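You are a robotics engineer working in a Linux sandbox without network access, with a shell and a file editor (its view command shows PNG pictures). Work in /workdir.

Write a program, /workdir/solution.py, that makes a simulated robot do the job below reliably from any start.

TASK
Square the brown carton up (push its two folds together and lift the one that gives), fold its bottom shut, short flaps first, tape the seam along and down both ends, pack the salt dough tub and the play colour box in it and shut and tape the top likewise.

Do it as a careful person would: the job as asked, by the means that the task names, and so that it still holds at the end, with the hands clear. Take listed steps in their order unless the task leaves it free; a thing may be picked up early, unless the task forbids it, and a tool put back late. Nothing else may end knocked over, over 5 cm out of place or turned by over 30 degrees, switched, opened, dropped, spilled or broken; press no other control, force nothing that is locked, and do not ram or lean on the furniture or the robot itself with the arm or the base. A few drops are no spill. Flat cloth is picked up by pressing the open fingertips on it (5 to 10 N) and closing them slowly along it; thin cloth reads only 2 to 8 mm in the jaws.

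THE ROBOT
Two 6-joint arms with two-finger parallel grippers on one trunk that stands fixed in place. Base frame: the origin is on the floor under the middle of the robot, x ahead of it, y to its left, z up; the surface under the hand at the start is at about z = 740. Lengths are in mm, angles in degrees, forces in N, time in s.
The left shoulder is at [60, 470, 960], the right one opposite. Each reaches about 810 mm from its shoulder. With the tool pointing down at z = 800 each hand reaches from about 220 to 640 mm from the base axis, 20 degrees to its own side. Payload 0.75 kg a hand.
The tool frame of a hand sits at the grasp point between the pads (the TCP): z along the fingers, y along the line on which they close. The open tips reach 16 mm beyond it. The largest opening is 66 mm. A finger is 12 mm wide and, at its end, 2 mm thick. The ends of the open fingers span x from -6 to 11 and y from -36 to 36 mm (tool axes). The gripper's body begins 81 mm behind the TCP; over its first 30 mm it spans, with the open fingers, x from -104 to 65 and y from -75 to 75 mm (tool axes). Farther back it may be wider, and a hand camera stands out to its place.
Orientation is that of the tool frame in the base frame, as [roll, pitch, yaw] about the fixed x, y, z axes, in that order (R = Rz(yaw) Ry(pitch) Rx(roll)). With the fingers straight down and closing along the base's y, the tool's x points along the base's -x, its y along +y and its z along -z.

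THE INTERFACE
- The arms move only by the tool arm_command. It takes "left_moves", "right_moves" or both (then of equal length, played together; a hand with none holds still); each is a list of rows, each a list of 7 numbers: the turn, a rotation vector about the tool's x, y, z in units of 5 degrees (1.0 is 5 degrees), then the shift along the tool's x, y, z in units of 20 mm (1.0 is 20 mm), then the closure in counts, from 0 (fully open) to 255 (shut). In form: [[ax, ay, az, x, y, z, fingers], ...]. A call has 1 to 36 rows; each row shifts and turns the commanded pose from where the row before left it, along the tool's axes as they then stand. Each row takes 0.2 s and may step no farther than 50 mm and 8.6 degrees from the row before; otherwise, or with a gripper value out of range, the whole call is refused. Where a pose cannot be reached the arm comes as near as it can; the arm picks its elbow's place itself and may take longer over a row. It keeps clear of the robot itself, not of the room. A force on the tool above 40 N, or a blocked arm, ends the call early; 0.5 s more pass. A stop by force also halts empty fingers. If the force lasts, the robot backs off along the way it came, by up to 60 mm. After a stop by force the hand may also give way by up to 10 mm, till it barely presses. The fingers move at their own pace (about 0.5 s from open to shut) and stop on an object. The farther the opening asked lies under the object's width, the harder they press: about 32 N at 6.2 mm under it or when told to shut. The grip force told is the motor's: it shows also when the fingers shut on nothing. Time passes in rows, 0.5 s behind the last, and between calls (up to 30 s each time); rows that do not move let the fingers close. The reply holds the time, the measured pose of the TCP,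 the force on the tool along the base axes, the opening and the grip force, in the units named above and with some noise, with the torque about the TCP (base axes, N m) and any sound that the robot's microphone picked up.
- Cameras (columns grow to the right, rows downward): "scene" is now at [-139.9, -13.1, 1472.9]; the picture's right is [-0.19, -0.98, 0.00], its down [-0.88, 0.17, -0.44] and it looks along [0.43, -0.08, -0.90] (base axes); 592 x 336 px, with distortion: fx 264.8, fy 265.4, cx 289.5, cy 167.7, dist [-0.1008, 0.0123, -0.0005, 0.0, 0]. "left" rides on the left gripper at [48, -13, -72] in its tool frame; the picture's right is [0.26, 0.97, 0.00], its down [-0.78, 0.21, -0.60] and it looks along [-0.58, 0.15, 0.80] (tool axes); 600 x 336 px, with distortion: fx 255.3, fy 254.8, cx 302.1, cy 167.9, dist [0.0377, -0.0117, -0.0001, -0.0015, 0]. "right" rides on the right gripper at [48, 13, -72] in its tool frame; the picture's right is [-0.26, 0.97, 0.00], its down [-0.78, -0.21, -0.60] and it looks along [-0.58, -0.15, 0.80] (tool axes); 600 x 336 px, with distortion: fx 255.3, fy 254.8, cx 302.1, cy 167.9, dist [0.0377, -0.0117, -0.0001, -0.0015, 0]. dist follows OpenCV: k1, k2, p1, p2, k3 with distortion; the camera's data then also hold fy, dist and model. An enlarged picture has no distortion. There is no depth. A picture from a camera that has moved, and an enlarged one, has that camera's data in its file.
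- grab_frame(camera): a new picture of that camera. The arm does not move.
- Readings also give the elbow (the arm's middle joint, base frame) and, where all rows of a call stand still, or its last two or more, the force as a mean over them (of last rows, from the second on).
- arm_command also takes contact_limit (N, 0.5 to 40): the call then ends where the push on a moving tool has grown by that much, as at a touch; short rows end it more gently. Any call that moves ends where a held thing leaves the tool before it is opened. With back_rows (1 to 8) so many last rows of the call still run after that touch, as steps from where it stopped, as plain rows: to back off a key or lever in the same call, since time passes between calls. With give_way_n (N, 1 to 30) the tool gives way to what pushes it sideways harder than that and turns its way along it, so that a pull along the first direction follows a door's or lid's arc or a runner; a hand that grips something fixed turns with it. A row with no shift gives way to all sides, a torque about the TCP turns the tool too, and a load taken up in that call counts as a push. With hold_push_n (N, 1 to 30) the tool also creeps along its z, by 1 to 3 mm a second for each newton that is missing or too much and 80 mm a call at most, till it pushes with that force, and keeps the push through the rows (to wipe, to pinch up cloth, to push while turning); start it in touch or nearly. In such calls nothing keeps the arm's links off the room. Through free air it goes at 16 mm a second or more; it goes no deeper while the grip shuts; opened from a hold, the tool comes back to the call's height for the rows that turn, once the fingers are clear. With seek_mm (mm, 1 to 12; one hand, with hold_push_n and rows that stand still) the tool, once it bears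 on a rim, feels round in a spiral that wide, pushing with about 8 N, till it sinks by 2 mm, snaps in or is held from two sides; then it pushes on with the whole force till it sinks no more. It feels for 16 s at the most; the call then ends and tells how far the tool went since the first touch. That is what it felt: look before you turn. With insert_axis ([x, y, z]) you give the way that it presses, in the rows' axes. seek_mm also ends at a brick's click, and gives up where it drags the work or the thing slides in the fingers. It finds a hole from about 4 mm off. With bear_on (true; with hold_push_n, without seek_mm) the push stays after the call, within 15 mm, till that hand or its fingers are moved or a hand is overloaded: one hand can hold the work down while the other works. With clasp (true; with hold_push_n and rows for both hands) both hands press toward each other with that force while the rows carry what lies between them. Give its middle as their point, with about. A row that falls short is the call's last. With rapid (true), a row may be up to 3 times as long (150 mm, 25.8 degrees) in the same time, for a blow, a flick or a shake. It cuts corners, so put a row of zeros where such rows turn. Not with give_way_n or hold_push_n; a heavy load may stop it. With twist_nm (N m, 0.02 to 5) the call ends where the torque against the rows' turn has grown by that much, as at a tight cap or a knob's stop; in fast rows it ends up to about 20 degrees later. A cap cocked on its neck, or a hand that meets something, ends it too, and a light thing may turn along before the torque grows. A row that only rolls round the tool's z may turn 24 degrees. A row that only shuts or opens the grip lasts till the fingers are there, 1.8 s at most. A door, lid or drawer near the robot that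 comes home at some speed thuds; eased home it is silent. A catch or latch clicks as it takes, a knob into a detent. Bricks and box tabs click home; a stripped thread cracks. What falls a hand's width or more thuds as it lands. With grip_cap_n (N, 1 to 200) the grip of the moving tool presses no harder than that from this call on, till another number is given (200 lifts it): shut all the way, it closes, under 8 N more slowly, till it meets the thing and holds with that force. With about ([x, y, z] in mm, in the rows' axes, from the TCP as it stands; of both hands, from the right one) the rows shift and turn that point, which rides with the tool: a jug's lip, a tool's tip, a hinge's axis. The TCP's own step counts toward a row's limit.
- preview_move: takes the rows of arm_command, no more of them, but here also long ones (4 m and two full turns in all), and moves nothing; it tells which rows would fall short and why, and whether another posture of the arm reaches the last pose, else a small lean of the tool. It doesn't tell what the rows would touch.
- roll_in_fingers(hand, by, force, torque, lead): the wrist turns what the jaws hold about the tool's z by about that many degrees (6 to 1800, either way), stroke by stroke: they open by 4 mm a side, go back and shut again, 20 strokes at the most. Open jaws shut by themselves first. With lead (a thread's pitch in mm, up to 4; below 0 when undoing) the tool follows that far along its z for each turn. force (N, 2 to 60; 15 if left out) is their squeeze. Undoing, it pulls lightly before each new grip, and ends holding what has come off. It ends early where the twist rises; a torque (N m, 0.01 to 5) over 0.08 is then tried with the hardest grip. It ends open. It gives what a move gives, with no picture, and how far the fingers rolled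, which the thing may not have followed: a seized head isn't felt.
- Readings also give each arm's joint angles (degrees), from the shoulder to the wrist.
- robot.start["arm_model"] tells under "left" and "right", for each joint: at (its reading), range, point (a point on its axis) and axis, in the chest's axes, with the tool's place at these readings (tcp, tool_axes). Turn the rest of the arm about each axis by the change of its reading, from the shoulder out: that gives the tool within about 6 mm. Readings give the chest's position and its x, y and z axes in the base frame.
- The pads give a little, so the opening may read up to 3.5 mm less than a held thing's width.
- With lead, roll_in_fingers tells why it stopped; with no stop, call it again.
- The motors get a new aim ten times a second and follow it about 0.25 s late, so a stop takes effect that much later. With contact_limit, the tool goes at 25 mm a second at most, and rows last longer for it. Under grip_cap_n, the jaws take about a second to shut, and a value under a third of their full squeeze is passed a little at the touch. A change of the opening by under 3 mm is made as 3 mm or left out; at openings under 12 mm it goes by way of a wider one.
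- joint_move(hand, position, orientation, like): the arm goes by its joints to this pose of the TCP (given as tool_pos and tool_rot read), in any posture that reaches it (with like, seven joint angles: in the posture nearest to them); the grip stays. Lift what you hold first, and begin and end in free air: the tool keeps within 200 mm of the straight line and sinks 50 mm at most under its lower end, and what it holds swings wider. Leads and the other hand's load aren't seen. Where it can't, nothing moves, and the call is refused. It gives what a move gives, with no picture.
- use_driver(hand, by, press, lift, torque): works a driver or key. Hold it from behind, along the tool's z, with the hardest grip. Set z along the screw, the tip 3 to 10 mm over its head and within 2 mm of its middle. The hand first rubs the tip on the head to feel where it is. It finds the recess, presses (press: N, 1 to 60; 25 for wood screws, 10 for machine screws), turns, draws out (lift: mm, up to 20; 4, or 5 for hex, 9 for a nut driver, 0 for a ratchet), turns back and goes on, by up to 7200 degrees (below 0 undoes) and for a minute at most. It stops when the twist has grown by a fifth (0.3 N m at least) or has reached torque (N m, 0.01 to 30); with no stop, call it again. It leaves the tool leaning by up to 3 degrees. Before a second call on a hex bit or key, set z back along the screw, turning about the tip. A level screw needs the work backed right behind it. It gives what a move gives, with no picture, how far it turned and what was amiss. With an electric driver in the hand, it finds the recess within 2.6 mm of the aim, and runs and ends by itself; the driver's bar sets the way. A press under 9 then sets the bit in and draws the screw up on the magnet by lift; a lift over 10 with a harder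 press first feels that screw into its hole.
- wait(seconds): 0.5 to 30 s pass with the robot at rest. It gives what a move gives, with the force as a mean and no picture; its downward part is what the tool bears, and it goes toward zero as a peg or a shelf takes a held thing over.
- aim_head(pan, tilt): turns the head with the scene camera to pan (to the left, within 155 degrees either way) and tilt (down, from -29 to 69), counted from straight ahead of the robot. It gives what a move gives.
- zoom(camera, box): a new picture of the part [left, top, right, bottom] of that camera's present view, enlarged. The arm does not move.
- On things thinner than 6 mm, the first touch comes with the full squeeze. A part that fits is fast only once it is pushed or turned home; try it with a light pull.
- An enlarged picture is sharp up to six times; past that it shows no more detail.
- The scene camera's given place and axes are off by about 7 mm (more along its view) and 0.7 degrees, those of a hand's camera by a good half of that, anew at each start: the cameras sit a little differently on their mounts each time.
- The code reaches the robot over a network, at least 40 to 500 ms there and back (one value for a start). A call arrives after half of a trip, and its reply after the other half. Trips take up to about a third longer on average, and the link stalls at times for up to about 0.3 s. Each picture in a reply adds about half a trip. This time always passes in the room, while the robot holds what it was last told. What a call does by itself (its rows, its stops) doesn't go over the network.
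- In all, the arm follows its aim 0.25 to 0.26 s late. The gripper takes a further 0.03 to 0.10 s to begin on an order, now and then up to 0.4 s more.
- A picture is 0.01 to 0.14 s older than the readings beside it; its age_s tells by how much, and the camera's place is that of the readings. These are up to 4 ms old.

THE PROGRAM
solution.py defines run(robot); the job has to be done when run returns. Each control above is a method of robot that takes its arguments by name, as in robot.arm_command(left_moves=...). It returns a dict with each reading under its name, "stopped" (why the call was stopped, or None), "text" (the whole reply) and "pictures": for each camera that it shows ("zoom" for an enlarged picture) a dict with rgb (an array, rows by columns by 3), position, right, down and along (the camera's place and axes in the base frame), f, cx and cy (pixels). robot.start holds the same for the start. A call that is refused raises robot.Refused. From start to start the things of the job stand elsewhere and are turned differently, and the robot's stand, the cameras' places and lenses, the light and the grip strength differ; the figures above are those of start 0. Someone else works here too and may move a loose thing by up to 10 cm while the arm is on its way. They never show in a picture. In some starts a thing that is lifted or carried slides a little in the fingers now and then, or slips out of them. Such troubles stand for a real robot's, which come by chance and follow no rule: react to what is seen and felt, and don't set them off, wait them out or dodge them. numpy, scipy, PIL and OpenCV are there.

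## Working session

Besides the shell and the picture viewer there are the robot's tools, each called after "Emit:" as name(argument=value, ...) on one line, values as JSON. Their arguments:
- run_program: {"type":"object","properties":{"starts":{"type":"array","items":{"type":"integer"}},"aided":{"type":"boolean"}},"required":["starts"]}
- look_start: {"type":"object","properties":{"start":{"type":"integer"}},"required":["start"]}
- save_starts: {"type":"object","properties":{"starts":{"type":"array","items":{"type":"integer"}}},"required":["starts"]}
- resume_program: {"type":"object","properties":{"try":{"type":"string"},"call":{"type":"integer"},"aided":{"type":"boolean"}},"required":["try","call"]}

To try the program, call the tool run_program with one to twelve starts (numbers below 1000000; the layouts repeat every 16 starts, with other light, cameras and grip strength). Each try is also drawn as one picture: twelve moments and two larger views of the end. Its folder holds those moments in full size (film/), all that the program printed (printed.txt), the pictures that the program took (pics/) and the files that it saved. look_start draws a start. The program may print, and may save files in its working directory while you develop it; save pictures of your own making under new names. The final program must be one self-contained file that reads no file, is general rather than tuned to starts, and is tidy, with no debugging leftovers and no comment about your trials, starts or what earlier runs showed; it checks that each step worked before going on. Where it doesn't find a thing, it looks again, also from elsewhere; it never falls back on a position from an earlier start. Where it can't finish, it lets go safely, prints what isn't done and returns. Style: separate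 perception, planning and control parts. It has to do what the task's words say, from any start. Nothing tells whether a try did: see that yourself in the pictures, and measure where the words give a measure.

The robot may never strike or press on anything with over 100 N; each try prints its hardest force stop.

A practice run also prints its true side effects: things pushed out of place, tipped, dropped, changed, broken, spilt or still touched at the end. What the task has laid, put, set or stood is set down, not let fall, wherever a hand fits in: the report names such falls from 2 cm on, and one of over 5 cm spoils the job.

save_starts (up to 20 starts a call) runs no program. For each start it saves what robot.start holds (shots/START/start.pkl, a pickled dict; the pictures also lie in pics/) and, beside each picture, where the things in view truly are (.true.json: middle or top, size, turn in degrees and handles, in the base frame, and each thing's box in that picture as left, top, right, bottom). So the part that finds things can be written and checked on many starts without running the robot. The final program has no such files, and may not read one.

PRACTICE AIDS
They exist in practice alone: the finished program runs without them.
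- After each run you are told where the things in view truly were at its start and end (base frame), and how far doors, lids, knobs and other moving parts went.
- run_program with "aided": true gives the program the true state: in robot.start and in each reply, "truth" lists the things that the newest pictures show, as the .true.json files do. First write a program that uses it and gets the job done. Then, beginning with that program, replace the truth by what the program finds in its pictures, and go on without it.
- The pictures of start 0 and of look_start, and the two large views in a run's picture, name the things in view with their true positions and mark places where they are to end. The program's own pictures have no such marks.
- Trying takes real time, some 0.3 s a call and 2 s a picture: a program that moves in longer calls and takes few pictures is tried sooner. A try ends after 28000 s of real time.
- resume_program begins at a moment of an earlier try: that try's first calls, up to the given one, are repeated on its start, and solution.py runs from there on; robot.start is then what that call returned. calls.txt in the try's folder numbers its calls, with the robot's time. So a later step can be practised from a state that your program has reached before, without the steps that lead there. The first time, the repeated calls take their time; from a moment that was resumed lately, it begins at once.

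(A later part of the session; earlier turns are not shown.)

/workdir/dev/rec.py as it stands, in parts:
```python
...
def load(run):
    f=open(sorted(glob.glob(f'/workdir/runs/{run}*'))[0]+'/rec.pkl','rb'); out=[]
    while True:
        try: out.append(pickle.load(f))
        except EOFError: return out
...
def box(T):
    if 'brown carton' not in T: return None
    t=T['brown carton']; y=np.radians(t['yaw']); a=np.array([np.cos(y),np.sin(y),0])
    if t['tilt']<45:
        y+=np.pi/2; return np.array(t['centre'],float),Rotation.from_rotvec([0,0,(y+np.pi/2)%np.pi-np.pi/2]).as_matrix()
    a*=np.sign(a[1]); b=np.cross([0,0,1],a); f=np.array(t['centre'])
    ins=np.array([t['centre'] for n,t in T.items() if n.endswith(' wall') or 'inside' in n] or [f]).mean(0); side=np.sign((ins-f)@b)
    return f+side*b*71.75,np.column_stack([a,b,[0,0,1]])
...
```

```bash
cd /workdir && sed -i "s/if n.endswith(' wall') or 'inside' in n\]/if (n.endswith(' wall') or 'inside' in n) and 'centre' in t]/" dev/rec.py && python3 dev/rec.py 129_start10 165 241 lrf; cat dev/offline.py dev/off3.py
```

```text
165  B343,-107,859,137 L314,-318,132 e-2,1,0 F1,-1,0 R-191,223,131 e0,0,0 F-4,-6,3 rw87
166 crease_short_flaps:1614 B343,-107,859,137 L314,-318,132 e-2,1,0 F0,0,0 R-111,0,150 e-1,-1,-1 F1,12,-4 bw93 lw87 rw87
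167 crease_short_flaps:1615 B343,-107,859,137 L314,-318,132 e-2,1,0 F2,0,0 R-111,0,85 e-1,-1,-1 F0,-2,4 bw93 lw87 rw87
168 crease_short_flaps:1616 B343,-107,859,137 L314,-318,132 e-2,1,0 F1,0,0 R-109,2,83 e0,1,-2 F-1,-4,-2 bw93 lw87 rw87
169 crease_short_flaps:1616 B343,-107,859,137 L314,-318,132 e-2,1,0 F0,0,0 R-110,0,87 e0,-1,2 F-2,-2,-3 bw93 lw87 rw87
170 crease_short_flaps:1616 B343,-107,859,137 L314,-318,132 e-2,1,0 F1,-1,0 R-110,0,88 e-1,-1,2 F0,10,-2 bw93 lw87 rw87
171 crease_short_flaps:1618 B343,-112,859,139 L307,-333,132 e-2,1,0 F1,0,0 R-106,0,88 e0,-1,3 F0,4,0 
172 crease_short_flaps:1621 B340,-115,859,134 L334,-310,132 e-2,0,0 F1,0,0 R-108,-1,88 e0,0,1 F-2,-13,1 bw93 lw87 rw87
173 crease_short_flaps:1623 B341,-114,859,134 L334,-308,132 e-2,1,0 F0,0,-1 R-78,-2,75 e2,-1,1 F-2,8,6 bw93 lw87 rbf44 rw87
174 crease_short_flaps:1624 B342,-114,859,134 L335,-308,132 e-2,1,0 F0,0,0 R-77,-2,75 e3,-2,1 F-2,7,6 bw93 lw87 rbf45 rw87
175 crease_short_flaps:1625 B341,-116,860,134 L336,-310,131 e-2,1,0 F1,0,0 R-90,-2,82 e0,0,1 F2,-9,6 bw93 lw87 rbf27 rw87
176 crease_short_flaps:1626 B340,-115,859,134 L334,-310,132 e-2,1,0 F1,-1,0 R-90,-1,84 e2,0,2 F2,-6,0 bw93 lw87 rbf26 rw87
177 let_go:1415 B340,-115,859,134 L334,-310,132 e-2,1,0 F0,2,-1 R-91,-1,83 e1,1,2 F1,-3,0 bw93 lw87 rbf24 rw87
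178 crease_short_flaps:1628 B340,-115,859,134 L334,-310,132 e-2,1,0 F1,0,0 R-68,-3,158 e3,0,1 F1,0,-6 bw93 lw87 rbf24 rw87
179 crease_short_flaps:1614 B340,-115,859,134 L334,-310,132 e-2,1,0 F0,0,0 R93,-15,152 e-1,-1,1 F-4,10,-3 bw93 lw87 rbf24 rw87
180 crease_short_flaps:1615 B340,-115,859,134 L334,-310,132 e-2,1,0 F0,0,-1 R95,-14,87 e0,1,1 F0,-1,4 bw93 lw87 rbf24 rw87
181 crease_short_flaps:1616 B340,-115,859,134 L334,-310,132 e-2,1,0 F1,0,0 R94,-14,83 e0,1,-2 F-4,10,-2 bw93 lw87 rbf24 rw87
182 crease_short_flaps:1616 B340,-115,859,134 L334,-310,132 e-2,1,0 F0,0,0 R96,-14,86 e1,0,0 F0,-3,-4 bw93 lw87 rbf24 rw87
183 crease_short_flaps:1618 B339,-114,860,134 L333,-310,131 e-2,1,0 F0,0,1 R94,-15,86 e1,0,2 F0,0,0 bw93 lw87 rbf24 rw87
184 crease_short_flaps:1621 B340,-112,861,134 L332,-307,130 e-2,1,0 F0,0,0 R94,-14,88 e2,-1,3 F1,-6,-3 bw93 lw87 rbf24 rw87
185 crease_short_flaps:1623 B340,-112,859,135 L327,-313,132 e-2,1,0 F0,0,0 R63,-13,74 e-1,-2,0 F-1,-2,8 bw94 lbf45 lw86 rbf24 rw86
186 crease_short_flaps:1624 B340,-112,859,135 L327,-313,132 e-2,1,0 F0,0,0 R63,-13,73 e-1,-1,0 F-1,-2,8 bw94 lbf46 lw86 rbf24 rw86
187 crease_short_flaps:1625 B339,-112,859,136 L321,-320,132 e-2,1,0 F0,-1,0 R74,-15,82 e0,0,0 F0,2,-2 bw94 lbf26 lw86 rbf24 rw86
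188 crease_short_flaps:1626 B340,-112,860,135 L327,-313,131 e-3,1,0 F-1,0,0 R75,-13,83 e0,-1,2 F-2,1,-6 bw94 lbf25 lw86 rbf24 rw86
189 let_go:1415 B339,-111,859,135 L325,-313,132 e-3,1,0 F0,-1,-1 R74,-14,85 e0,-1,4 F-1,-2,-4 bw94 lbf24 lw86 rbf24 rw86
190 crease_short_flaps:1628 B339,-111,859,135 L325,-313,132 e-3,1,0 F0,0,1 R52,-12,159 e-1,-1,2 F1,-1,-5 bw94 lbf24 lw86 rbf24 rw86
191 rest:1376 B339,-111,859,135 L325,-313,132 e-3,1,0 F0,1,-1 R52,-12,159 e-1,-1,2 F0,-3,-2 bw94 lbf24 lw86 rbf24 rw86
192 rest:1377 B339,-111,859,135 L325,-313,132 e-3,1,0 F0,1,1 R-197,209,131 e1,-1,0 F-3,-8,3 lbf24 rbf24 rw86
193 see_carton:1953 B339,-111,859,135 L325,-313,132 e-3,1,0 F0,1,1 R-197,209,131 e1,-1,0 F-3,-8,3 lbf24 rbf24 rw86
194 fold_short_flaps:1647 B339,-111,859,135 L124,-48,140 e1,0,0 F9,-5,-2 R-138,-30,139 e0,0,-1 F6,15,-3 bw94 lbf24 lw86 rbf24 rw86
195 fold_short_flaps:1648 B339,-111,859,135 L118,-50,83 e1,-1,-1 F-1,2,5 R-133,-31,84 e-2,-1,-1 F-1,0,4 bw94 lbf24 lw86 rbf24 rw86
196 fold_short_flaps:1649 B339,-111,859,135 L118,-50,83 e0,-1,-2 F9,-4,-2 R-131,-29,82 e0,1,-2 F-7,-15,0 bw94 lbf24 lw86 rbf24 rw86
197 fold_short_flaps:1649 B339,-111,859,135 L118,-47,84 e0,1,0 F0,-1,-6 R-131,-30,87 e1,0,3 F4,13,-2 bw94 lbf24 lw86 rbf24 rw86
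198 fold_short_flaps:1649 B339,-111,859,135 L118,-47,85 e0,1,0 F-1,0,-5 R-133,-31,85 e-1,-1,0 F5,12,-1 bw94 lbf24 lw86 rbf24 rw86
199 fold_short_flaps:1652 B339,-111,859,135 L100,-46,93 e1,2,1 F10,-4,-2 R-113,-31,89 e0,-2,-1 F-6,-14,0 bw94 lbf24 lw86 rbf24 rw86
200 fold_short_flaps:1652 B340,-111,859,135 L84,-45,91 e-1,3,1 F10,-3,-1 R-98,-30,88 e-1,-2,0 F-6,-14,0 bw94 lbf24 lw86 rbf24 rw86
201 fold_short_flaps:1652 B338,-106,859,131 L70,-40,83 e1,2,0 F16,-2,2 R-91,-32,79 e-4,0,-2 F-9,-13,2 bbf-3 bw97 lbf30 lw83 rbf40 rw83
202 fold_short_flaps:1652 B341,-108,859,130 L65,-37,75 e1,3,3 F19,-2,7 R-84,-32,70 e-9,-1,1 F-8,-11,6 bbf-6 bw97 fbf-3 lbf42 lw83 rbf55 rw83
203 fold_short_flaps:1652 B344,-111,859,129 L65,-36,66 e0,4,7 F19,-4,13 R-78,-34,63 e-10,-2,7 F-6,-5,10 bbf-8 bw96 fbf-4 lbf53 lw84 rbf66 rw84
204 fold_short_flaps:1652 B347,-113,859,129 L65,-36,63 e-4,2,12 F4,0,17 R-72,-33,56 e-8,-2,8 F-5,-7,12 bbf-11 bw95 fbf-3 lbf60 lw85 rbf76 rw85
205 fold_short_flaps:1654 B348,-114,859,129 L66,-36,62 e-5,2,11 F2,0,16 R-71,-32,54 e-9,-8,22 F-3,-6,19 bbf-12 bw94 fbf-3 lbf63 lw86 rbf79 rw86
206 fold_short_flaps:1654 B349,-121,859,127 L73,-37,60 e-6,1,9 F-2,1,14 R-71,-28,23 e-9,-3,2 F1,-10,3 bbf-11 lbf66 rbf127
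207 fold_short_flaps:1654 B349,-121,859,127 L72,-37,60 e-6,1,9 F-2,2,14 R-79,-25,13 e-8,-2,0 F2,-12,1 bbf-11 lbf66 rbf144
208 fold_short_flaps:1655 B349,-121,859,127 L72,-37,60 e-6,1,9 F-1,1,13 R-79,-24,13 e-8,-1,0 F2,-8,0 bbf-11 lbf67 rbf144
209 fold_short_flaps:1656 B349,-121,859,127 L73,-37,60 e-6,1,9 F2,-1,9 R-59,-22,31 e-2,-1,1 F-1,3,-2 bbf-11 lbf68 rbf111
210 fold_short_flaps:1657 B349,-120,859,127 L72,-37,60 e-6,1,9 F2,-1,10 R-56,-18,149 e1,2,0 F0,-1,-5 bbf-11 lbf68 rbf86
211 fold_short_flaps:1658 B347,-115,860,127 L70,-35,56 e-3,2,6 F-7,2,12 R-61,-16,148 e1,2,0 F-1,0,-6 bbf-10 bw93 lbf76 lw87 rbf86 rw87
212 fold_short_flaps:1658 B344,-113,861,125 L70,-35,51 e0,1,2 F-5,1,14 R-64,-20,148 e1,2,0 F0,0,-4 bbf-10 btf3 bw93 lbf86 lw87 rbf86 rw87
213 fold_short_flaps:1658 B344,-112,861,125 L70,-35,49 e1,0,0 F-3,0,14 R-65,-20,148 e1,2,0 F0,0,-4 bbf-10 btf4 bw93 lw87 rbf86 rw87
214 attempt:1724 B344,-111,861,125 L70,-35,49 e1,-1,0 F0,0,13 R-66,-20,148 e1,2,1 F0,-1,-5 bbf-10 btf4 bw93 lbf94 lw87 rbf86 rw87
215 fold_long_flaps:1673 B342,-114,861,125 L72,-40,48 e2,-2,-1 F1,0,13 R-64,-23,149 e1,2,1 F0,-2,-5 bbf-9 bw93 lbf95 lw87 rbf86 rw87
216 fold_long_flaps:1674 B342,-114,861,125 L72,-40,48 e2,-2,-1 F0,0,15 R6,105,157 e0,-1,-1 F1,-8,2 bbf-9 bw93 lbf95 lw87 rbf86 rw87
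217 fold_long_flaps:1675 B342,-114,861,125 L72,-40,48 e2,-2,-1 F1,0,13 R7,102,99 e-1,0,-1 F0,0,3 bbf-9 bw93 lbf95 lw87 rbf86 rw87
218 fold_long_flaps:1676 B342,-114,861,125 L72,-40,48 e2,-2,-1 F1,0,13 R8,103,100 e1,1,0 F-2,7,-2 bbf-9 bw93 lbf95 lw87 rbf86 rw87
219 fold_long_flaps:1681 B342,-114,861,125 L72,-40,48 e2,-2,-1 F-4,0,15 R10,82,106 e-1,-1,1 F-3,8,-2 bbf-9 bw93 lbf95 lw87 rbf86 rw87
220 fold_long_flaps:1681 B341,-114,861,125 L72,-40,48 e2,-1,-1 F1,-5,14 R11,66,105 e-3,-1,0 F-3,12,0 bbf-8 bw93 fbf12 lbf95 lw87 rbf86 rw87
221 fold_long_flaps:1681 B342,-114,861,125 L72,-40,48 e3,-2,-1 F0,-5,14 R14,54,100 e-3,-1,1 F-2,3,8 bbf-8 bw93 fbf26 lbf95 lw87 rbf86 rw87
222 fold_long_flaps:1681 B342,-114,861,125 L72,-40,48 e2,-2,-1 F-2,-4,14 R18,45,89 e-1,1,0 F-2,3,8 bbf-8 bw93 fbf41 lbf95 lw87 rbf86 rw87
223 fold_long_flaps:1681 B342,-114,861,125 L72,-39,48 e2,-1,-1 F-2,-2,14 R17,35,79 e-3,-2,1 F-2,-1,10 bbf-8 bw93 fbf57 lbf95 lw87 rbf86 rw87
224 fold_long_flaps:1681 B342,-115,861,125 L72,-39,49 e2,-1,0 F-3,0,15 R18,29,66 e-4,-4,1 F-2,-3,10 bbf-8 bw93 fbf74 lbf95 lw87 rbf88 rw87
225 fold_long_flaps:1681 B340,-115,861,125 L71,-40,48 e1,0,-1 F-1,0,14 R17,28,53 e-4,-2,0 F-3,-1,12 bbf-8 bw92 lbf96 lw88 rw88
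226 fold_long_flaps:1684 B340,-115,861,125 L71,-40,48 e1,0,-1 F-3,0,13 R17,28,52 e-4,-2,0 F-3,-3,15 bbf-8 bw92 lbf96 lw88 rw88
227 fold_long_flaps:1686 B340,-117,861,122 L75,-34,49 e1,3,0 F-1,1,13 R18,28,52 e-3,-3,0 F-2,-3,15 bbf-8 btf3 lbf95
228 fold_long_flaps:1688 B334,-114,859,120 L76,-34,90 e8,2,-13 F1,-1,-5 R16,28,53 e1,0,-2 F0,-2,14 
229 fold_long_flaps:1692 B334,-114,859,120 L73,-21,90 e7,6,-15 F12,-2,-1 R16,28,53 e1,0,-2 F-2,2,13 
230 fold_long_flaps:1692 B334,-114,859,120 L72,12,88 e9,26,-15 F12,-4,-3 R16,28,53 e1,0,-2 F-2,6,12 
231 fold_long_flaps:1692 B334,-114,859,120 L69,24,78 e11,25,-20 F12,-4,-1 R16,27,53 e1,0,-2 F-1,5,13 
232 fold_long_flaps:1692 B335,-114,859,120 L67,30,66 e11,22,-22 F12,-3,-1 R16,28,53 e1,0,-2 F-1,0,14 
233 fold_long_flaps:1692 B335,-114,859,120 L66,29,56 e11,16,-22 F-1,0,9 R16,27,53 e1,-1,-2 F-1,-3,14 
234 fold_long_flaps:1692 B335,-114,859,120 L65,30,56 e10,15,-11 F3,0,17 R16,28,53 e1,0,-2 F-1,2,13 
235 fold_long_flaps:1692 B334,-114,859,120 L64,30,55 e10,16,-1 F5,2,26 R15,28,53 e1,0,-2 F0,-1,14 
236 fold_long_flaps:1693 B334,-114,859,120 L64,30,55 e10,16,-1 F14,0,28 R15,28,53 e1,0,-2 F-1,-1,15 
237 fold_long_flaps:1695 B334,-116,859,120 L64,29,55 e8,16,-1 F9,1,25 R0,45,93 e-1,2,-2 F1,-4,-3 
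238 fold_long_flaps:1696 B334,-116,859,120 L64,29,55 e8,16,-1 F13,-1,28 R0,45,93 e-1,2,-1 F2,-5,-3 
239 rest:1376 B334,-116,859,120 L64,29,55 e8,16,-1 F12,1,29 R0,45,93 e-1,2,-1 F1,-3,-2 
240 rest:1377 B335,-116,859,120 L64,30,55 e8,16,-1 F11,1,27 R-244,144,131 e-1,-2,0 F3,5,-2 
241  B335,-116,859,120 L64,30,55 e8,16,-1 F11,0,29 R-244,144,131 e-1,-2,0 F2,4,-2 
import pickle,sys,time,glob,os
for f in ('a_base','d_things','c_calibration','e_sight','g_plan'): exec(open(f'/workdir/src/{f}.py').read())
np.set_printoptions(precision=1,suppress=True,linewidth=220)
DS=sorted(glob.glob('/workdir/runs/07[12]_*'),key=lambda d:int(d.split('start')[1]))
def load(d,name='cal'):
    out=pickle.load(open(d+'/views.pkl','rb')); extra,T=pickle.load(open(d+'/extra.pkl','rb')); c=Calibration(); c.values=np.load(d+f'/{name}.npy')
    V={'full':[],'scene':[],'left':[],'right':[]}
    for n,rd,pic,tr in out+[('scene',None,p,None) for p in extra.values()]:
        v=View(pic); v.pose=c.camera('scene' if n=='full' else n,v.pose,None if rd is None else inverse(n,Pose(rd[0],rd[1]),rd[2])); V[n].append(v)
    return V,T,c
def flat_truth(T):
    if 'brown carton' in T: t=T['brown carton']; return vec(*t['centre'][:2],t['yaw']+90)
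    t=T['brown carton inside']; a=t['yaw']+90; return vec(*(vec(*t['top'][:2])+42*vec(cosd(a),sind(a))),a)
def draw(v,solids,img=None,col=(0,255,0)):
    img=v.rgb[:,:,::-1].copy() if img is None else img
    for s in solids: cv2.polylines(img,[cv2.convexHull((v.project(s)*16).round().astype(np.int32))],True,col,1,cv2.LINE_AA,4)
    return img
def sheet(imgs,cols,scale=1,out='/workdir/view/m.png'):
    imgs=[cv2.resize(i,(int(600*scale),int(336*scale)),interpolation=cv2.INTER_AREA) for i in imgs]
    while len(imgs)%cols: imgs.append(imgs[0]*0)
    cv2.imwrite(out,np.vstack([np.hstack(imgs[i:i+cols]) for i in range(0,len(imgs),cols)]))
import sys,glob,pickle
exec(open('/workdir/dev/offline.py').read().split('def load')[0]) if False else None
src=''.join(open('/workdir/src/'+f).read() for f in ('a_base.py','d_things.py','c_calibration.py','e_sight.py','g_plan.py','b_control.py','h_job.py'))
exec(src)
d=open('/workdir/dev/dbg2.py').read(); exec(d[d.index('def _unpack'):d.index('def checkpoint')]); exec(d[d.index('def draw'):d.index('def keep')])
np.set_printoptions(precision=2,suppress=True,linewidth=200)
def loadp(f): return _unpack(pickle.load(open(f,'rb')),{})
```

```bash
cd /workdir && python3 dev/rec.py 129_start7 297 346 lkf | sed 's/[a-z_]*:[0-9]* //; s/bw9. //; s/[lr]w8. *//g'; echo; python3 dev/rec.py 129_start8 255 306 lkfc | sed 's/[a-z_]*:[0-9]* //; s/bw9. //; s/[lr]w8. *//g'
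```

```text
297 B366,-109,859,136 L61,13,54 e4,11,-3 F1,2,20 
298 B366,-109,859,136 L61,13,54 e4,11,-3 F1,2,20 
299 B366,-109,859,136 L61,13,54 e4,11,-3 F1,2,20 K-208,338,44 
300 B367,-109,859,136 L61,13,55 e4,11,-2 F2,0,21 K-193,3,71 
301 B367,-109,859,136 L61,13,55 e4,11,-2 F1,2,20 K-135,4,-5 
302 B367,-109,859,136 L61,13,55 e4,11,-2 F2,1,21 K-132,4,-3 
303 B367,-109,859,136 L61,13,55 e4,10,-2 F6,-2,20 K-117,3,-5 
304 B367,-109,859,136 L61,13,55 e4,10,-2 F10,-3,18 K-113,5,-4 
305 B367,-108,859,136 L61,13,55 e4,10,-2 F11,-2,19 K-110,6,28 rip
306 B367,-108,859,136 L61,13,55 e4,10,-2 F9,-2,18 K-109,6,39 rip
307 B367,-108,859,136 L61,13,55 e4,10,-2 F10,-1,18 K-109,6,42 
308 B367,-108,859,136 L61,13,55 e4,10,-2 F7,0,19 K-109,7,47 
309 B368,-108,859,136 L61,14,55 e4,10,-2 F8,0,19 K-103,5,56 btf3 rip
310 B368,-108,859,136 L62,13,54 e4,9,-3 F4,1,20 K-92,4,66 btf3 
311 B368,-108,859,136 L62,13,54 e4,9,-3 F3,0,21 K-93,7,68 btf3 
312 B367,-108,859,136 L61,13,54 e4,9,-3 F1,2,21 K-95,7,59 
313 B367,-108,859,136 L61,13,54 e4,9,-3 F3,1,20 K-93,7,58 
314 B368,-108,859,136 L61,13,54 e4,9,-3 F6,-1,20 K-56,7,58 btf3 rip
315 B368,-108,859,136 L61,13,54 e4,9,-3 F6,-1,20 K-28,8,57 btf3 rip
316 B367,-107,859,136 L62,-103,118 e-1,2,1 F-14,4,1 K-28,8,58 btf3 
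317 B367,-107,859,136 L-4,-111,112 e0,2,-1 F15,0,-1 K-28,8,58 btf3 
318 B366,-108,859,136 L-5,-113,113 e-1,2,-1 F12,0,-1 K0,6,58 rip, rip
319 B366,-108,859,136 L-5,-113,113 e-1,1,0 F9,1,-1 K29,7,58 rip
320 B366,-108,859,136 L-6,-113,113 e-1,1,0 F9,0,-1 K60,9,58 rip, rip
321 B354,-101,864,136 t88 L-19,-117,108 e-1,1,0 F7,1,0 K77,7,51 rip
322 B351,-106,862,133 t88 L-59,-19,65 e-2,-3,2 F18,-3,0 K79,7,53 
323 B351,-107,862,133 t88 L-58,-18,64 e-2,0,1 F-20,1,2 K79,6,53 
324 B351,-106,862,133 t88 L-56,-16,64 e1,1,2 F-4,-1,-1 K79,7,53 
325 B351,-107,862,133 t88 L-55,-16,64 e1,1,1 F15,-3,1 K80,7,53 
326 B349,-106,859,132 L-59,-18,56 e0,1,3 F-7,0,17 K77,7,57 ftf3 
327 B348,-107,859,132 L-59,-19,56 e0,2,3 F-9,0,28 K77,5,57 ftf4 
328 B348,-107,859,132 L-59,-18,56 e0,2,3 F10,-3,24 K84,4,55 ftf4 rip
329 B348,-107,859,132 L-59,-18,56 e0,2,3 F10,-4,25 K91,5,56 ftf4 
330 B348,-107,859,132 L-59,-18,56 e0,2,3 F1,-4,25 K105,8,55 ftf4 
331 B348,-107,859,132 L-59,-18,56 e0,2,3 F12,-3,23 K109,8,47 ftf4 
332 B348,-107,859,132 L-59,-18,56 e0,2,3 F11,-3,23 K108,4,44 ftf4 
333 B348,-107,859,132 L-59,-18,56 e0,2,3 F11,-2,23 K105,4,46 ftf4 
334 B348,-107,859,132 L-59,-18,56 e0,2,3 F11,-4,23 K103,4,49 ftf4 
335 B347,-108,859,133 L-60,-18,56 e-1,2,3 F-11,0,27 K93,-2,51 ftf4 rip
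336 B347,-108,859,133 L-59,-18,56 e-1,3,3 F-2,-3,24 K87,-5,57 ftf4 
337 B347,-109,859,133 L-59,-18,56 e-1,3,3 F-2,-2,25 K84,-5,60 ftf4 
338 B347,-109,859,133 L-59,-18,56 e-1,3,3 F-3,-3,25 K83,-6,34 ftf4 rip
339 B347,-109,859,133 L-59,-18,56 e-1,3,3 F-2,-2,24 K83,-6,14 ftf4  rip
340 B347,-109,859,133 L-59,-18,56 e-1,4,3 F-1,0,25 K93,-1,18 ftf4
341 B347,-109,859,133 L-59,-18,56 e-1,4,3 F0,-1,25 K117,-2,31 ftf4
342 B347,-109,859,133 L-59,-18,56 e-1,4,3 F1,-1,25 K125,-2,94 ftf4  snap
343 B343,-99,859,134 L-20,-140,129 e2,5,-4 F-16,0,2 K115,-1,95 
344 B343,-99,859,134 L-20,-145,131 e2,0,-2 F-13,-1,0 K115,-1,95 
345 B343,-99,859,134 L323,-296,132 e-1,0,1 F-8,-3,1 K115,-1,97 
346 B343,-99,859,134 L324,-297,132 e0,-1,1 F-5,-1,1 K-245,315,43 

255 B363,-118,859,139 L60,-5,51 e1,7,-2 F7,-3,17 
283 B351,-109,864,138 t88 L-12,-121,108 e-1,2,3 F6,1,0 K77,8,45 
284 B352,-112,863,138 t88 L-59,-21,60 e-2,-3,2 F16,-6,0 K80,6,46 
287 B352,-114,859,137 L-54,-18,53 e1,2,3 F11,-4,13 K81,6,51 ftf3 
300 B351,-117,859,137 L-53,-18,53 e0,5,3 F2,-3,24 K86,-3,7 btf-3 ftf5 
304 B350,-110,859,137 L-5,-141,129 e2,3,0 F-11,2,-1 K136,8,90 
```

```bash
cd /workdir && python3 dev/rec.py 129_start8 266 286 rkf | sed 's/[a-z_]*:[0-9]* //; s/bw9. //; s/[lr]w8. *//g'; echo;  python3 dev/rec.py 129_start7 663 706 rkf | sed 's/[a-z_]*:[0-9]* //; s/bw9. //; s/[lr]w8. *//g'
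```

```text
266 B365,-117,859,139 R-190,-19,205 e10,-2,1 F-6,-2,-10 K-105,-6,27 rip
267 B365,-117,859,139 R-190,-19,216 e9,-2,1 F-5,0,-10 K-105,-6,38 rip
268 B365,-117,859,139 R-189,-19,219 e10,-2,1 F-6,-1,-10 K-104,-5,42 
269 B365,-117,859,139 R-189,-19,223 e10,-2,0 F-6,1,-11 K-104,-5,45 
270 B365,-117,859,139 R-188,-20,231 e11,-3,4 F-6,1,-6 K-102,-7,53 rip
271 B365,-117,859,139 R-186,-20,233 e14,-3,3 F-4,1,-8 K-99,-8,56 
272 B365,-117,859,139 R-168,-20,248 e20,-4,1 F-9,-11,0 K-89,-7,68 
273 B365,-117,859,139 R-152,-14,259 e5,0,1 F-7,-12,0 K-93,-5,70 
274 B365,-117,859,139 R-137,-12,248 e4,1,-4 F-6,-10,2 K-93,-2,56 
275 B365,-117,859,139 R-95,-9,253 e7,2,-3 F-2,-8,6 K-87,-2,56 rip
276 B365,-117,859,139 R-59,-8,253 e8,1,0 F-3,-8,7 K-53,-1,56 rip
277 B365,-117,859,139 R-29,-4,254 e8,3,0 F-2,-8,8 K-24,2,56 
278 B365,-116,859,138 R-28,-4,254 e9,3,0 F-1,-7,6 K-22,2,56 
279 B365,-116,859,138 R-28,-3,254 e9,3,0 F-1,-5,5 K-22,2,56 
280 B365,-116,859,138 R38,2,250 e5,3,-1 F-4,6,2 K0,4,56 
281 B365,-116,859,138 R108,5,237 e6,1,-2 F-6,6,0 K31,4,55 snap
282 B364,-116,859,138 R175,13,215 e7,4,-3 F-8,6,-1 K62,9,53 
283 B351,-109,864,138 t88 R221,16,180 e8,6,-4 F-10,6,-2 K77,8,45 
284 B352,-112,863,138 t88 R224,13,180 e9,5,-4 F-9,6,-1 K80,6,46 
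285 B352,-112,863,138 t89 R225,13,180 e9,5,-4 F-7,6,-1 K80,6,46 
286 B353,-113,862,138 t89 R226,13,182 e9,5,-4 F-8,5,0 K82,6,47 

663 B370,-109,790,134 R-246,195,245 e-1,0,-5 F-5,-6,-2 
664 B370,-109,790,134 R-246,195,245 e-1,0,-5 F-5,-6,-2 K-216,331,109 
665 B370,-109,790,134 R-222,-6,259 e2,-2,-4 F4,8,-4 K-188,1,69 
666 B370,-109,790,134 R-221,-3,163 e1,1,-6 F0,0,0 K-131,7,-8 
667 B370,-109,790,134 R-222,-4,163 e0,0,-6 F-5,-8,-7 K-130,4,-7 
668 B370,-109,790,134 R-223,-4,171 e-1,0,2 F-6,-9,-6 K-135,1,-1 
669 B370,-109,790,134 R-221,-4,171 e1,0,2 F3,7,-6 K-132,2,-1 
670 B370,-109,790,134 R-204,-5,171 e3,-2,2 F-11,-10,-4 K-117,2,-2 
671 B370,-109,790,134 R-199,-6,172 e8,-2,1 F-5,-1,-9 K-112,3,0 rip
672 B370,-109,790,134 R-194,-7,206 e9,-4,2 F-6,-1,-11 K-108,2,33 snap, rip
673 B370,-109,790,134 R-192,-7,217 e9,-3,2 F-7,-3,-10 K-107,3,44 
674 B370,-109,790,134 R-192,-7,221 e10,-4,2 F-6,-3,-10 K-106,2,48 
675 B370,-109,790,134 R-191,-7,225 e10,-3,3 F-5,-2,-10 K-105,2,52 
676 B370,-109,790,134 R-189,-7,232 e12,-4,5 F-5,-1,-7 K-103,1,60 
677 B370,-109,790,134 R-168,-7,245 e19,-4,2 F-5,-10,-3 K-89,2,68 
678 B370,-109,790,134 R-152,-3,256 e5,0,3 F-5,-11,-2 K-91,3,73 
679 B370,-109,790,134 R-138,-1,252 e3,1,0 F-3,-10,-1 K-93,4,64 
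680 B370,-109,790,134 R-98,0,257 e5,2,0 F-2,-8,3 K-88,4,63 snap, rip
681 B370,-109,790,134 R-59,2,256 e8,3,0 F-2,-8,3 K-51,6,63 rip
682 B370,-109,790,134 R-30,4,256 e8,4,0 F-1,-1,1 K-21,7,63 rip
683 B370,-108,790,134 R-30,5,256 e8,4,0 F-1,-1,1 K-22,8,63 
684 B370,-108,790,134 R-30,5,256 e8,4,0 F0,0,1 K-22,8,63 
685 B370,-108,790,134 R40,6,254 e8,5,1 F-4,5,0 K10,9,63 rip, rip
686 B370,-108,790,134 R109,9,243 e9,5,1 F-6,6,-1 K40,9,63 rip, rip
687 B370,-108,790,134 R175,11,223 e9,7,1 F-6,5,0 K69,11,62 rip, rip
688 B370,-108,790,134 R242,17,192 e16,12,-3 F-11,8,-3 K105,13,56 rip
689 B370,-108,790,134 R242,17,192 e17,11,-3 F-8,6,-3 K105,14,56 
690 B370,-108,790,134 R242,17,192 e17,11,-3 F-8,7,-4 K105,14,56 
691 B370,-108,790,134 R242,17,192 e17,11,-3 F-7,6,-3 K105,14,56 
692 B370,-108,790,134 R242,17,192 e17,11,-3 F-7,6,-2 K105,14,56 
693 B371,-109,790,133 R243,21,192 e17,12,-4 F-7,6,-2 K106,16,54 
694 B371,-109,790,133 R242,21,191 e17,12,-4 F-6,6,-3 K106,16,54 
695 B371,-109,790,133 R254,19,177 e9,10,-7 F-11,8,-5 K113,17,45 
696 B371,-109,790,133 R269,18,184 e7,7,9 F-14,10,-5 K127,13,54 
697 B371,-109,790,133 R271,17,175 e4,6,9 F-14,8,-4 K128,13,46 
698 B371,-109,790,133 R266,9,164 e-1,-1,-3 F-14,10,-3 K118,10,39 
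699 B371,-109,790,133 R266,10,162 e-1,0,-4 F15,-12,-7 K116,11,40 
700 B371,-109,790,133 R266,11,167 e0,0,1 F16,-12,-7 K117,9,44 
701 B371,-109,790,133 R255,7,172 e-5,-3,4 F17,-10,-7 K108,6,47 rip
702 B371,-109,790,133 R247,5,178 e-7,-5,3 F19,-10,-6 K100,5,52 
703 B371,-109,790,133 R243,6,181 e-4,-3,2 F20,-9,-7 K96,5,54 
704 B371,-109,790,133 R242,6,155 e-3,-3,4 F7,1,0 K96,4,29 rip
705 B371,-109,790,133 R243,6,135 e-2,-4,4 F7,1,0 K96,4,9 
706 B371,-109,790,133 R266,10,147 e0,0,6 F-10,7,-3 K122,7,19 
```

```bash
cd /workdir && python3 dev/rec.py 129_start8 457 520 lrw | sed 's/[a-z_]*:[0-9]* //; s/ F[-0-9,]*//g' | awk 'NR>5' | head -58
```

```text
462 B357,-96,790,92 L347,27,824 e-1,1,-1 R350,-217,826 e0,0,1
463 B354,-94,790,89 L346,10,826 e-3,-1,1 R351,-201,826 e1,1,2
464 B354,-94,790,89 L345,9,826 e-3,-1,1 R351,-201,826 e1,1,2
465 B354,-93,790,88 L345,9,825 e-3,-2,0 R351,-201,826 e1,1,1
466 B362,-91,790,96 L334,8,826 e-1,-2,1 R363,-200,826 e0,1,2
467 B367,-85,790,103 L320,6,825 e-2,-1,1 R375,-197,824 e-2,2,1
468 B370,-80,790,110 L309,1,825 e-1,-1,1 R389,-193,825 e-2,1,1
469 B370,-76,790,116 L300,-4,826 e2,-1,2 R401,-187,823 e-3,1,0
470 B377,-91,790,118 L306,-19,824 e1,0,0 R410,-201,825 e-2,2,0
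471 B385,-106,790,118 L312,-35,826 e-1,-1,2 R420,-215,823 e-1,3,-1
472 B394,-121,790,118 L322,-49,825 e0,0,2 R427,-231,824 e-2,3,-1
473 B403,-122,790,112 L335,-43,825 e0,0,2 R415,-238,827 e-1,3,1
474 B404,-129,790,105 L346,-41,824 e-2,-2,1 R403,-243,826 e-1,2,1
475 B412,-132,790,97 L360,-38,826 e-3,-2,3 R389,-246,826 e-1,1,2
476 B418,-139,790,90 L373,-37,824 e-5,-3,1 R375,-247,824 e0,0,2
477 B417,-114,790,88 L375,-12,824 e-4,-3,0 R375,-222,826 e0,-1,3
478 B416,-89,790,88 L376,14,824 e-3,-3,0 R375,-197,823 e0,0,0
479 B416,-65,790,89 L375,38,824 e-3,-3,0 R378,-173,825 e2,0,2
480 B415,-40,790,88 L375,63,826 e-4,-2,0 R374,-148,825 e0,1,2
481 B415,-16,790,88 L374,87,825 e-5,-2,0 R374,-124,825 e0,1,2
482 B415,8,790,87 L377,110,825 e-2,-3,0 R374,-100,825 e0,0,2
483 B415,32,790,88 L376,135,824 e-2,-3,-1 R375,-76,826 e-1,0,3
484 B415,33,790,87 L376,136,826 e-2,-2,1 R374,-75,825 e-1,0,3
485 B415,34,790,87 L376,154,829 e-2,-2,-2 R376,-96,829 e0,-2,1
486 B415,34,790,87 L374,170,948 e-1,-1,-2 R375,-114,951 e0,-3,2
487 B415,34,790,87 L377,170,951 e2,-2,1 R376,-114,953 e1,-2,3
488 B415,34,790,87 L330,340,988 e0,0,-2 R328,-399,990 e-2,1,0
489 B415,34,790,87 L330,340,988 e0,0,-2 R328,-399,990 e-2,1,0
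490 B415,34,790,87 L429,171,945 e2,-1,-2 R409,-110,946 e-1,1,0
491 B415,34,790,87 L429,162,843 e2,0,-2 R409,-99,846 e-1,2,1
492 B415,34,790,87 L429,150,823 e3,-2,-2 R410,-88,826 e-1,2,1
493 B415,34,790,87 L425,151,823 e-1,-1,-2 R411,-90,825 e0,0,0
494 B415,34,790,87 L425,152,825 e-2,0,0 R411,-90,825 e0,0,0
495 B415,34,790,87 L426,153,825 e0,1,0 R411,-90,825 e0,0,0
496 B420,33,790,84 L425,137,828 e0,-1,3 R410,-74,825 e-2,2,0
497 B420,32,790,84 L425,136,828 e0,-1,3 R410,-74,824 e-2,2,0
498 B420,32,790,84 L425,136,827 e0,-1,2 R410,-74,824 e-2,2,-1
499 B414,34,790,92 L408,136,828 e-1,-1,3 R424,-75,824 e-4,1,-1
500 B403,31,790,101 L395,134,825 e0,0,3 R440,-72,823 e-5,1,-2
501 B393,28,790,109 L379,129,826 e-1,0,3 R456,-68,824 e-5,1,-3
502 B387,20,790,118 L366,122,825 e0,0,3 R472,-60,825 e-4,2,-2
503 B376,39,790,118 L354,140,824 e-1,0,2 R461,-41,825 e-3,2,-1
504 B365,58,790,118 L344,160,825 e-1,0,3 R450,-23,825 e-3,2,-2
505 B355,75,791,118 L334,177,825 e0,-1,2 R441,-4,825 e-1,2,-2
506 B343,95,791,118 L322,197,825 e0,0,3 R427,14,825 e-3,2,-2
507 B347,101,790,110 L334,203,825 e-1,0,2 R415,9,825 e-3,2,-1
508 B334,99,791,102 L346,207,824 e-2,-1,1 R400,5,825 e-4,3,-1
509 B325,103,790,93 L361,209,826 e-2,-2,2 R387,2,824 e-5,2,-1
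510 B317,107,790,90 L373,210,825 e-4,-2,2 R377,1,824 e-2,2,-2
511 B318,90,790,87 L376,191,825 e-2,-2,2 R374,-18,826 e-3,2,0
512 B318,71,790,88 L374,172,824 e-3,-2,1 R375,-36,824 e-3,3,-2
513 B318,52,790,87 L376,154,825 e-2,-2,1 R374,-55,826 e-4,3,0
514 B317,33,790,87 L375,134,825 e-3,-2,1 R375,-75,824 e-4,2,-1
515 B317,33,790,87 L376,134,825 e-2,-2,1 R377,-76,825 e-2,1,0
516 B317,32,790,87 L376,156,830 e-1,1,1 R379,-96,830 e0,-1,-1
517 B317,32,790,87 L374,175,954 e-1,3,4 R374,-114,950 e-1,-2,0
518 B317,32,790,87 L377,173,957 e2,2,7 R375,-113,952 e0,-1,2
519 B317,32,790,87 L329,341,989 e-1,1,-1 R328,-400,990 e-2,0,0
```

```bash
cd /workdir && cat > dev/slip.py <<'E'
import sys; sys.path.insert(0,'/workdir/dev')
from rec import *
for run in sys.argv[1:]:
    T={}; line=''
    for r in load(run):
        if 'brown carton' in r['truth']: T={k:v for k,v in T.items() if 'carton' not in k or 'flap' in k}
        T.update(r['truth'])
        if any(s.startswith('bring') for s in r['stack']) and r['stack'][0].startswith('clasp') and np.any(r['arms']['left']['push']):
            p,R=box(T); tips=[m['p']+16*m['R'][:,2] for m in r['arms'].values()]; d=tips[0]-tips[1]
            h=np.degrees(np.arctan2(R[1,0],R[0,0])); line+=f" {h:.0f}({np.degrees(np.arctan2(d[1],d[0]))-h:+.0f}):{R[:,1]@(p-(tips[0]+tips[1])/2):.0f}"; z=p[2]
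        elif line: print(run,r['n'],round(z),line); line=''
E
python3 dev/slip.py 129_start7 129_start8
```

```text
129_start7 379 859  137(-4):-7 137(-3):-6 137(-4):-7 137(-3):-6 137(-3):-7 129(-4):-13 120(-4):-18 111(-3):-24 102(-3):-29 93(-2):-30 93(-2):-28 93(-3):-28 93(-3):-28 93(-3):-27 93(-3):-28
129_start7 404 859  95(-2):-1 95(-3):-1 95(-3):-0 102(-3):1 109(-3):3 116(-3):7 123(-3):10 123(-2):10 123(-4):9 123(-3):11 116(-4):10 108(-3):11 101(-3):10 93(-3):11 93(-3):11 93(-3):10 93(-3):10
129_start7 463 790  96(+1):-5 95(+2):-5 95(+2):-5 103(+1):-14 111(+1):-5 119(+1):4 119(+1):3 119(+2):3 112(+0):-6 104(+1):-16 96(+2):-24 89(+2):-30 88(+2):-28 89(+1):-28 89(+1):-29 89(+1):-29 89(+0):-28 89(+1):-29
129_start7 517 790  87(-1):3 86(+0):4 86(+0):4 94(+0):-4 102(+2):-12 111(+1):-20 119(+1):-26 119(+2):-27 119(+1):-26 118(+2):-27 112(+0):-21 104(+1):-16 97(+1):-11 89(+1):-4 89(+0):-4 89(+1):-4 89(+1):-5 89(+1):-5
129_start7 571 790  89(-2):-2 86(+0):2 86(+1):2 86(+1):0 86(+1):3 86(+2):3 86(+1):3 86(+1):2 86(+1):2 86(+2):1 86(+1):2 94(+2):-5 102(+1):-13 110(+1):-19 118(+1):-26 126(+0):-33 134(+0):-40 133(+1):-39 132(+2):-39 132(+4):-41
129_start7 597 790  131(+2):-3 131(+2):-4 132(+0):-5 124(+0):1 116(+1):10 107(+2):16 99(+2):24 99(+0):24 99(+1):24 99(+1):23 107(+3):18 116(+1):12 125(+1):4 134(+0):-4 134(+1):-4 134(+1):-4 134(+1):-4
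129_start8 423 859  142(-1):1 142(-1):1 142(-1):0 142(-2):4 142(-2):2 134(-3):1 126(-3):4 117(-2):4 109(-2):2 100(-2):3 92(-2):2 92(-2):3 92(-2):2 92(-2):2
129_start8 485 790  89(+2):-6 89(+3):-6 88(+4):-6 96(+2):-13 103(+2):-21 110(+2):-25 116(+3):-26 118(+2):-25 118(+3):-26 118(+2):-26 112(+0):-33 105(+1):-32 97(+1):-39 90(+1):-44 88(+2):-42 88(+2):-41 89(+2):-40 88(+2):-41 88(+2):-41 87(+2):-39 88(+2):-40 87(+3):-40
129_start8 516 790  84(+2):-2 84(+2):-2 84(+2):-2 92(+2):2 101(+1):15 109(+3):24 118(+2):34 118(+2):33 118(+2):33 118(+2):34 118(+2):33 110(+3):28 102(+3):40 93(+4):48 90(+1):58 87(+3):57 88(+2):56 87(+3):57 87(+3):58 87(+3):59
129_start8 548 791  86(+1):3 85(+2):2 85(+2):2 93(+2):-8 102(+2):-18 109(+3):-26 117(+3):-29 118(+2):-29 118(+2):-30 118(+2):-31 118(+2):-30 118(+2):-31 111(+2):-33 104(+1):-37 98(+0):-40 89(+1):-40 88(+2):-37 88(+2):-36 88(+2):-38 88(+2):-36 88(+1):-37
129_start8 599 790  86(-0):6 85(+1):7 85(+1):8 93(+2):-0 101(+2):-8 109(+3):-15 117(+3):-21 117(+3):-21 117(+3):-21 117(+2):-23 117(+3):-23 110(+2):-23 103(+3):-16 95(+2):-14 88(+1):-6 88(+1):-7 88(+2):-7 88(+2):-7 88(+2):-7
129_start8 659 790  84(+1):8 84(+1):9 84(+1):9 84(+1):8 84(+2):7 84(+2):7 84(+2):8 84(+2):7 84(+2):6 84(+2):8 84(+3):6 92(+2):1 100(+2):-5 108(+2):-12 116(+2):-18 125(+1):-24 131(+3):-26 132(+3):-29 132(+3):-32 132(+3):-31
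129_start8 687 790  132(+3):4 132(+3):4 132(+3):3 124(+2):10 115(+2):16 107(+2):22 98(+2):29 98(+2):30 98(+1):32 98(+2):31 106(+3):24 115(+3):17 124(+3):11 133(+2):3 133(+1):4 133(+2):2 133(+2):2
```

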